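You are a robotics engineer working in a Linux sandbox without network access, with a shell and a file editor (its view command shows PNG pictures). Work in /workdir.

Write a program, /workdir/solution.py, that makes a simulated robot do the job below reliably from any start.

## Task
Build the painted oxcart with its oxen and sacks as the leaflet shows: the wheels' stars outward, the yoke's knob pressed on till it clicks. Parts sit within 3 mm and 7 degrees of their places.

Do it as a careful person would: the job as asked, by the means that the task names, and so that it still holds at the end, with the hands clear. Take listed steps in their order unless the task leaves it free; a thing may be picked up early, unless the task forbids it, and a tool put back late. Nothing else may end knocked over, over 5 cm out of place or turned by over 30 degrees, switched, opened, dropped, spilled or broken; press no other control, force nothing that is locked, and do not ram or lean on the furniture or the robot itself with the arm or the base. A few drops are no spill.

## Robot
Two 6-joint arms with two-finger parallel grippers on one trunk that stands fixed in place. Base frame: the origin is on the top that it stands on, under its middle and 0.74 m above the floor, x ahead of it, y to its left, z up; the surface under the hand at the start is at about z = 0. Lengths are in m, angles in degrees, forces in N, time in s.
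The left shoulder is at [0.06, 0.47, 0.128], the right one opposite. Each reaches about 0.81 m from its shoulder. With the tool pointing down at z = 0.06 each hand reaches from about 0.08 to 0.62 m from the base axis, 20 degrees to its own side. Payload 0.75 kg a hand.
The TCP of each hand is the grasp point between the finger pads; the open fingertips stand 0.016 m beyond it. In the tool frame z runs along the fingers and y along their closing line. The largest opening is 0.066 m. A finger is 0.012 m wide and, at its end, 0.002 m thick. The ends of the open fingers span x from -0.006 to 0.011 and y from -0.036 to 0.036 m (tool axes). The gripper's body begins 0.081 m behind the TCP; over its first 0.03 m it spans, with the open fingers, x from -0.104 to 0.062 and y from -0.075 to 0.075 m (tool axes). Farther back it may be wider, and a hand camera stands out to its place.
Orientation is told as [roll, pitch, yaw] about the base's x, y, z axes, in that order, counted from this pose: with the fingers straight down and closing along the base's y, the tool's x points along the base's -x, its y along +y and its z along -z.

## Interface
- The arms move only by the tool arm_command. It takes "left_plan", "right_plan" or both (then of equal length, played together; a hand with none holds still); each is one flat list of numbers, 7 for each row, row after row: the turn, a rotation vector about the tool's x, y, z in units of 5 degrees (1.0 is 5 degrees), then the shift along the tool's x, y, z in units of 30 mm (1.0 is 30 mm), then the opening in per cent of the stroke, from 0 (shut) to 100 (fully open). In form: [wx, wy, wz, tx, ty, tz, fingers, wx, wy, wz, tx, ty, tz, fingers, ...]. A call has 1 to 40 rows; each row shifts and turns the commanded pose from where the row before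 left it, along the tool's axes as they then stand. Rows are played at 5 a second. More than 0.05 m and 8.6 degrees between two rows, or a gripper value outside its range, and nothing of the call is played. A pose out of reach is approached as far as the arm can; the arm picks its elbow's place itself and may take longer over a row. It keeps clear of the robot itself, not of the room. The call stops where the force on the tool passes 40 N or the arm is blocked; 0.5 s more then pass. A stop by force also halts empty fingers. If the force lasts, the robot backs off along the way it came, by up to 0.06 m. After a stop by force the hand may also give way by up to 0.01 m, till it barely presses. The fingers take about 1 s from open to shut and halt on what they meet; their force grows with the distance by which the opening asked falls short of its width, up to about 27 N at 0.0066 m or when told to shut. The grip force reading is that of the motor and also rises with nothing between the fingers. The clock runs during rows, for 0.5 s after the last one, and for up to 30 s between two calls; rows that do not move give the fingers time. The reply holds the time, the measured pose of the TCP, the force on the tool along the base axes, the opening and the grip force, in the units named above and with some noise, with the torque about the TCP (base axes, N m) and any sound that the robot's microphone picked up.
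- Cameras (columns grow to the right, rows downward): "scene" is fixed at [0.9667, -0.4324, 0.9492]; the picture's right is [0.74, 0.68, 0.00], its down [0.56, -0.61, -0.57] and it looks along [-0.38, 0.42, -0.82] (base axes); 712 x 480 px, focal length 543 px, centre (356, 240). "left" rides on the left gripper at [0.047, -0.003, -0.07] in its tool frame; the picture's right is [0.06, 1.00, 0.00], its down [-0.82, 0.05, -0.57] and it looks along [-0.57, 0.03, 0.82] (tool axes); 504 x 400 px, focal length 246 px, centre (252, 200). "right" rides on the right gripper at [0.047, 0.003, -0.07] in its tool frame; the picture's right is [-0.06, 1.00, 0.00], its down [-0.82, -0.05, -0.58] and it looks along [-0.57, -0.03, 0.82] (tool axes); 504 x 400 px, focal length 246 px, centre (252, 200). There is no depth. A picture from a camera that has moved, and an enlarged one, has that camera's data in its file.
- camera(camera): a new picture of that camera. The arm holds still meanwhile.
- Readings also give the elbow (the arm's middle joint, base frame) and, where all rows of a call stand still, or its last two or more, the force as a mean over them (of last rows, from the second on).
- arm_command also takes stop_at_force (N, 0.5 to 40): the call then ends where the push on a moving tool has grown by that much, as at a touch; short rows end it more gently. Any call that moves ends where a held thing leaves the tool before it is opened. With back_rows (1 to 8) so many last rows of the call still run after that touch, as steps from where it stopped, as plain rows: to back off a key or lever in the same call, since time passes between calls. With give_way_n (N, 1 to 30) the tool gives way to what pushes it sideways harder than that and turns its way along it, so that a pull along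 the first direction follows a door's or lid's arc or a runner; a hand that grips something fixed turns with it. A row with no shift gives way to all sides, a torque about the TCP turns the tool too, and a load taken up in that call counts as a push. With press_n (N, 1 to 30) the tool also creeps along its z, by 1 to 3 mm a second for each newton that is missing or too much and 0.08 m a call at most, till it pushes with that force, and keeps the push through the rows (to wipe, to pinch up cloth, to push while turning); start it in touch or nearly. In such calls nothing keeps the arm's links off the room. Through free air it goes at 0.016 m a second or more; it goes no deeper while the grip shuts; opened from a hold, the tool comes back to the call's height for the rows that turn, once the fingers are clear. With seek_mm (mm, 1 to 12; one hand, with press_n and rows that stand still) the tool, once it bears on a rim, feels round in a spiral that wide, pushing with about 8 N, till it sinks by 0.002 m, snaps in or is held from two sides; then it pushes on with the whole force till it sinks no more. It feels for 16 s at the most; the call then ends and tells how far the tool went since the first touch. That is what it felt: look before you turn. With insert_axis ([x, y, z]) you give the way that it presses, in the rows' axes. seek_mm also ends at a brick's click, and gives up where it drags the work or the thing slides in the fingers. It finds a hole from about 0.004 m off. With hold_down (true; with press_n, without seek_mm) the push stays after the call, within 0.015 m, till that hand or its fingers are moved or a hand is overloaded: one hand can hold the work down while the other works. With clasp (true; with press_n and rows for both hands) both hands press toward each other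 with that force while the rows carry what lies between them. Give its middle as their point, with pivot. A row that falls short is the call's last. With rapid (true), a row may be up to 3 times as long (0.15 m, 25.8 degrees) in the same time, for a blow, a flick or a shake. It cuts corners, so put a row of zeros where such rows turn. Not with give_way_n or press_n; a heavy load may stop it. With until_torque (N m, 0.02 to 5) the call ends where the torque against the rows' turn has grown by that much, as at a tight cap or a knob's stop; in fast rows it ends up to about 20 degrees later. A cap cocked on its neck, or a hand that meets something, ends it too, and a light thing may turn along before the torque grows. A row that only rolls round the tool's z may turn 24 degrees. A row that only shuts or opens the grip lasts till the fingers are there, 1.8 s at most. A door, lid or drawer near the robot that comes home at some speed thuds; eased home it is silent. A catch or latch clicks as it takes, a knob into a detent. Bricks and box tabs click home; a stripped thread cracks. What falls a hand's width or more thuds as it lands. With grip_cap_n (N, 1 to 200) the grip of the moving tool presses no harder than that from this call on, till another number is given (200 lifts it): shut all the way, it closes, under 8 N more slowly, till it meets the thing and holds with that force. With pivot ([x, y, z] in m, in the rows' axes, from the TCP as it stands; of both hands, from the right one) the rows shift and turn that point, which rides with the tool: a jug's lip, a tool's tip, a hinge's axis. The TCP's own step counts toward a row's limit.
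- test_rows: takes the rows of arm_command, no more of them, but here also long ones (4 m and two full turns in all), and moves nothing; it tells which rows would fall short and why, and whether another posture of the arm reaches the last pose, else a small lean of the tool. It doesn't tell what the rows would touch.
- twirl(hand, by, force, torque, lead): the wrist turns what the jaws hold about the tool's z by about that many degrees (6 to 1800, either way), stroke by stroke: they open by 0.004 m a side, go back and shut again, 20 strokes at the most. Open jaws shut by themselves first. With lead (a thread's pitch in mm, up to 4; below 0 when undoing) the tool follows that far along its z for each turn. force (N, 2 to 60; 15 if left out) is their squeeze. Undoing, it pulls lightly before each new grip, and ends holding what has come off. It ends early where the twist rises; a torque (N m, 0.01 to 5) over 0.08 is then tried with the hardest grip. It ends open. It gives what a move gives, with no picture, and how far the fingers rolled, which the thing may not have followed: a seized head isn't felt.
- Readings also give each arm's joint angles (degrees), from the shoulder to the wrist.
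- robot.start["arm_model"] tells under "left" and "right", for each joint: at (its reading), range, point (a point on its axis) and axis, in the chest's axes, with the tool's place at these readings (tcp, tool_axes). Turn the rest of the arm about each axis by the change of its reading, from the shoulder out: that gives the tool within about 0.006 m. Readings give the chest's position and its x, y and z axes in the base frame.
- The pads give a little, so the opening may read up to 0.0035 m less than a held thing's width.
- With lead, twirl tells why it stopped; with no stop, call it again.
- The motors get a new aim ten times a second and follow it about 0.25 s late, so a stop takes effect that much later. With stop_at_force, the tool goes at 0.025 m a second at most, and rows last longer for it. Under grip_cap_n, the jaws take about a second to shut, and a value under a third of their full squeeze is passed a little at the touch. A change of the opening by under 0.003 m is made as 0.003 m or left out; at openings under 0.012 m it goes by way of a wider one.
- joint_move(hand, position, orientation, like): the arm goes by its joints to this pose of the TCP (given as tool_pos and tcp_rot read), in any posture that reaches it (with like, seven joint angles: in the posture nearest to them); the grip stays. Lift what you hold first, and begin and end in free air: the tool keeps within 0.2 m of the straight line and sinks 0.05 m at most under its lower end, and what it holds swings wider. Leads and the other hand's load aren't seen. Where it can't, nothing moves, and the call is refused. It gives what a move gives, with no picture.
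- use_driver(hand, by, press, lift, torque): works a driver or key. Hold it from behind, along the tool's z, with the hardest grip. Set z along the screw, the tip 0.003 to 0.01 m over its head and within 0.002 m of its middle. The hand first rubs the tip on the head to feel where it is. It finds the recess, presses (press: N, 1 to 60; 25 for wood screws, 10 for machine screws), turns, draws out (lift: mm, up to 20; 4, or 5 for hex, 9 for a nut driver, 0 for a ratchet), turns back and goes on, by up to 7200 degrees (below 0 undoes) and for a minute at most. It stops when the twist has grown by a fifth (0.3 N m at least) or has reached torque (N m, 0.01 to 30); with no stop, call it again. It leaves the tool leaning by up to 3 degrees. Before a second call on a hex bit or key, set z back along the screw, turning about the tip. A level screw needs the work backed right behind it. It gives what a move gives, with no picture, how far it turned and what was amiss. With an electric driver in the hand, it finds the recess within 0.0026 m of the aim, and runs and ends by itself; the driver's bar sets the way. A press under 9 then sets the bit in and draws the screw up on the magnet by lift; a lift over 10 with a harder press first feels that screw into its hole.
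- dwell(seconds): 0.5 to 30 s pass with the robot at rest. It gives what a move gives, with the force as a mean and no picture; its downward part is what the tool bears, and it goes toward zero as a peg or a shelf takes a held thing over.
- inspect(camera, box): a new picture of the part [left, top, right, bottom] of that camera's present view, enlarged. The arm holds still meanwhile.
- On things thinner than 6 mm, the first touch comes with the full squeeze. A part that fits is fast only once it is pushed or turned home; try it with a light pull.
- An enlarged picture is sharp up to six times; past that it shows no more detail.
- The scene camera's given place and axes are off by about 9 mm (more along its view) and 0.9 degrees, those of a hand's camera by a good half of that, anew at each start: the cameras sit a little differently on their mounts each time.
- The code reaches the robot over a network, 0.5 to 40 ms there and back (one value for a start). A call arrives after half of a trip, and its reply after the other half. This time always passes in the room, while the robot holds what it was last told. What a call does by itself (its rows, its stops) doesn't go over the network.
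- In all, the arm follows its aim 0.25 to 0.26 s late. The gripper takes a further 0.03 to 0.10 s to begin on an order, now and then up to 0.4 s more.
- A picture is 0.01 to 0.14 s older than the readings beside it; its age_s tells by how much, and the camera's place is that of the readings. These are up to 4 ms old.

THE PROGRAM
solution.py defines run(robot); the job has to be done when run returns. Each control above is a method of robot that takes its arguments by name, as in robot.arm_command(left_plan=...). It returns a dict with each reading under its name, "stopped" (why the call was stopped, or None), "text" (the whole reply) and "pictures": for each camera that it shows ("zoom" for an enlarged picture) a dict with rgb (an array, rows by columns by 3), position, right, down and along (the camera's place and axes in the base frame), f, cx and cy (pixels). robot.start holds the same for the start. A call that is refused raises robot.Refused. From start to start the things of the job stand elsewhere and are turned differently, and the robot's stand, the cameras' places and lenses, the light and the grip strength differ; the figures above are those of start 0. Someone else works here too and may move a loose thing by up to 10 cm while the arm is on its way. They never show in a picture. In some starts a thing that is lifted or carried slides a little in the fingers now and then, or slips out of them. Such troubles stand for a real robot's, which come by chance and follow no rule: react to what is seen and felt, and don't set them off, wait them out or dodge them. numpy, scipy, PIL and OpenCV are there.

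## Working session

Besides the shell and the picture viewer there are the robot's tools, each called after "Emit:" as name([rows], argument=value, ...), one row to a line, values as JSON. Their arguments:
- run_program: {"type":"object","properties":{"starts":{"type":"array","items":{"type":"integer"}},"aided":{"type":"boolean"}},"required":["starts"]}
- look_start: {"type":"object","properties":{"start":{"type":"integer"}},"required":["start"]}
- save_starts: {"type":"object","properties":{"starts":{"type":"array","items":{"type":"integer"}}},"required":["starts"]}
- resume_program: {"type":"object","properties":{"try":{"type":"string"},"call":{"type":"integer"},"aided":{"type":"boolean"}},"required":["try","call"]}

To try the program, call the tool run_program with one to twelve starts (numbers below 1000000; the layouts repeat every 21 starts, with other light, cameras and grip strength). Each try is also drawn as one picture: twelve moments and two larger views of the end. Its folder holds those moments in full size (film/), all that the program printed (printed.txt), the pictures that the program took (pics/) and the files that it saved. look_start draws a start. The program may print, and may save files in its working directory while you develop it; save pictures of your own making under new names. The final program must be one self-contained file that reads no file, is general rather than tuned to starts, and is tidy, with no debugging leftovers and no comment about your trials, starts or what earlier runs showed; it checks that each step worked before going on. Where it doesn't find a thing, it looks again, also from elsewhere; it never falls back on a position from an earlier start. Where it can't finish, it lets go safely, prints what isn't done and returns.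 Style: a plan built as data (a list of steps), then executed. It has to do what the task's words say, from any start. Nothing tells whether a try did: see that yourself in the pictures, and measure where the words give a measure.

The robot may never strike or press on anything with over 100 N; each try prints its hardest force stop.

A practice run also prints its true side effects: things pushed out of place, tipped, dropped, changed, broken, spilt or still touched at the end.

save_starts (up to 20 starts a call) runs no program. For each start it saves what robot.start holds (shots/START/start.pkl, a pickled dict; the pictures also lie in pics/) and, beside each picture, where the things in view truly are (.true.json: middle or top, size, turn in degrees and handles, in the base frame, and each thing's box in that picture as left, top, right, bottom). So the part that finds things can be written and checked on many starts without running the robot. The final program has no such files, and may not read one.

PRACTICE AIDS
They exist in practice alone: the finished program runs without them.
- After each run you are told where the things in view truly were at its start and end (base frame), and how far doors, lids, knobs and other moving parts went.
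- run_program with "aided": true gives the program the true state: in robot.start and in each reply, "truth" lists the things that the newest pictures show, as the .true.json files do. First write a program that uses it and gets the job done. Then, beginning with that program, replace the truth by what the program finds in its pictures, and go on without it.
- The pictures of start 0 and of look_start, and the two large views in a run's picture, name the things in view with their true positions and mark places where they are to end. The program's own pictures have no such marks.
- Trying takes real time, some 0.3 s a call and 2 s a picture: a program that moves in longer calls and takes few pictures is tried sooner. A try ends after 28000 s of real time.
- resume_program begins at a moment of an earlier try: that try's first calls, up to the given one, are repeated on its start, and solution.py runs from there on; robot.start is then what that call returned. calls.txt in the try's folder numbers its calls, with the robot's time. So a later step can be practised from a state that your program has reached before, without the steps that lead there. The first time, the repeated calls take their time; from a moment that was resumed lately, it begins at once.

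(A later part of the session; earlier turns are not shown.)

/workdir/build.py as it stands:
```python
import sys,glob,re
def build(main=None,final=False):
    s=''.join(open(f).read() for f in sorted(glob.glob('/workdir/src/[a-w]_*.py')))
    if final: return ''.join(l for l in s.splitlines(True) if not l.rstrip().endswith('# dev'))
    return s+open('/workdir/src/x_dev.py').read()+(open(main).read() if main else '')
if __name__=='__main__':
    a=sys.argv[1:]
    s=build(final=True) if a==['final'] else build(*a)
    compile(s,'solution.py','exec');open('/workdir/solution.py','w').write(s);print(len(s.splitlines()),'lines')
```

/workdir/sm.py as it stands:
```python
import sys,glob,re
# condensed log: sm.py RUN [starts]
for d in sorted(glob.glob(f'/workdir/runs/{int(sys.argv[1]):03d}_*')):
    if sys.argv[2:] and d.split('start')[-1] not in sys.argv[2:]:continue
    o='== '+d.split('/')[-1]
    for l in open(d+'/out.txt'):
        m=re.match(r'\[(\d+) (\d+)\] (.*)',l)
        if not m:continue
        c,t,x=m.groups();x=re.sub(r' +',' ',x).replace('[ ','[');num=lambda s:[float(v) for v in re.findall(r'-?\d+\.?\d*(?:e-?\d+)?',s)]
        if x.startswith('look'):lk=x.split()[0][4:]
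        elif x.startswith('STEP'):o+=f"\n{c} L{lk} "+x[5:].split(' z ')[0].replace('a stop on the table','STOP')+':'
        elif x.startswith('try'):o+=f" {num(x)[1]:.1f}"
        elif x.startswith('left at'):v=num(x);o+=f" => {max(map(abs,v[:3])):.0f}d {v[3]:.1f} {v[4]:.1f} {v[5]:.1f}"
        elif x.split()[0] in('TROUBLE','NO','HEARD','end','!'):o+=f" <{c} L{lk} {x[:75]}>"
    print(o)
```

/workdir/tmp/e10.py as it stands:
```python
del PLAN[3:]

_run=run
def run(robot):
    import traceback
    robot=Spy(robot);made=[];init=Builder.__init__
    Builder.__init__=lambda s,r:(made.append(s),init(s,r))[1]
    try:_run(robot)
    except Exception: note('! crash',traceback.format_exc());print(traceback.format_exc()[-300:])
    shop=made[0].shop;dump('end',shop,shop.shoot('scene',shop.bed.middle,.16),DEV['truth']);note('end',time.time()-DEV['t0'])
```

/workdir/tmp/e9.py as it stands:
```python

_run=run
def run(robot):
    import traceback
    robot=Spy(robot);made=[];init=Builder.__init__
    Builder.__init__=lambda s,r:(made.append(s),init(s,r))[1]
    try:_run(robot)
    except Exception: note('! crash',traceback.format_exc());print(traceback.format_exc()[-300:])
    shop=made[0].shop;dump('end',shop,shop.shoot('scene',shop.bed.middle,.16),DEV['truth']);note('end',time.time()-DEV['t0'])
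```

Emit:
run_program(starts=[20], aided=true)

```text
start 20: the program ran to its end; ended at 358 s after 378 calls; force stops 0; side effects: none; picture: runs/031_start20/film.png
truly, at the start (base frame, m): oxcart bed middle [0.538, 0.01, 0.056], turned 92.0 degrees; oxcart wheel middle [0.465, -0.408, 0.061], turned -90.0 degrees; linchpin middle [0.377, -0.336, 0.015], turned 85.0 degrees; grooved stake middle [0.57, -0.345, 0.045], turned 90.0 degrees; grooved stake middle [0.57, -0.285, 0.045], turned 90.0 degrees; cart side middle [0.465, -0.335, 0.034], turned -180.0 degrees; cart gate middle [0.425, -0.235, 0.04], turned 90.0 degrees; toy coffee sack middle [0.53, -0.232, 0.044], turned -172.0 degrees; white ox middle [0.663, -0.213, 0.05], turned -49.0 degrees; oxcart wheel middle [0.474, 0.399, 0.061], turned -88.0 degrees; linchpin middle [0.523, 0.176, 0.025], turned 20.0 degrees; grooved stake middle [0.581, 0.34, 0.045], turned 92.0 degrees; grooved stake middle [0.583, 0.28, 0.045], turned 92.0 degrees; cart side middle [0.477, 0.326, 0.034], turned -178.0 degrees; cart gate middle [0.44, 0.225, 0.04], turned 92.0 degrees; toy coffee sack middle [0.498, 0.243, 0.044], turned 41.0 degrees
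truly, at the end (base frame, m): oxcart bed middle [0.49, 0.014, 0.056], turned 98.0 degrees; oxcart wheel middle [0.425, -0.06, 0.069], turned -172.0 degrees; linchpin middle [0.377, -0.336, 0.015], turned 85.0 degrees; grooved stake middle [0.57, -0.345, 0.045], turned 90.0 degrees; grooved stake middle [0.57, -0.285, 0.045], turned 90.0 degrees; cart side middle [0.465, -0.335, 0.034], turned -180.0 degrees; cart gate middle [0.425, -0.235, 0.04], turned 90.0 degrees; toy coffee sack middle [0.53, -0.232, 0.044], turned -172.0 degrees; white ox middle [0.663, -0.213, 0.05], turned -49.0 degrees; oxcart wheel middle [0.407, 0.066, 0.068], turned 9.0 degrees; linchpin middle [0.405, 0.082, 0.074], turned -16.0 degrees; grooved stake middle [0.581, 0.34, 0.045], turned 92.0 degrees; grooved stake middle [0.583, 0.28, 0.045], turned 92.0 degrees; cart side middle [0.477, 0.326, 0.034], turned -178.0 degrees; cart gate middle [0.44, 0.225, 0.04], turned 92.0 degrees; toy coffee sack middle [0.591, 0.208, 0.044], turned 40.0 degrees
The oxcart is built.
```

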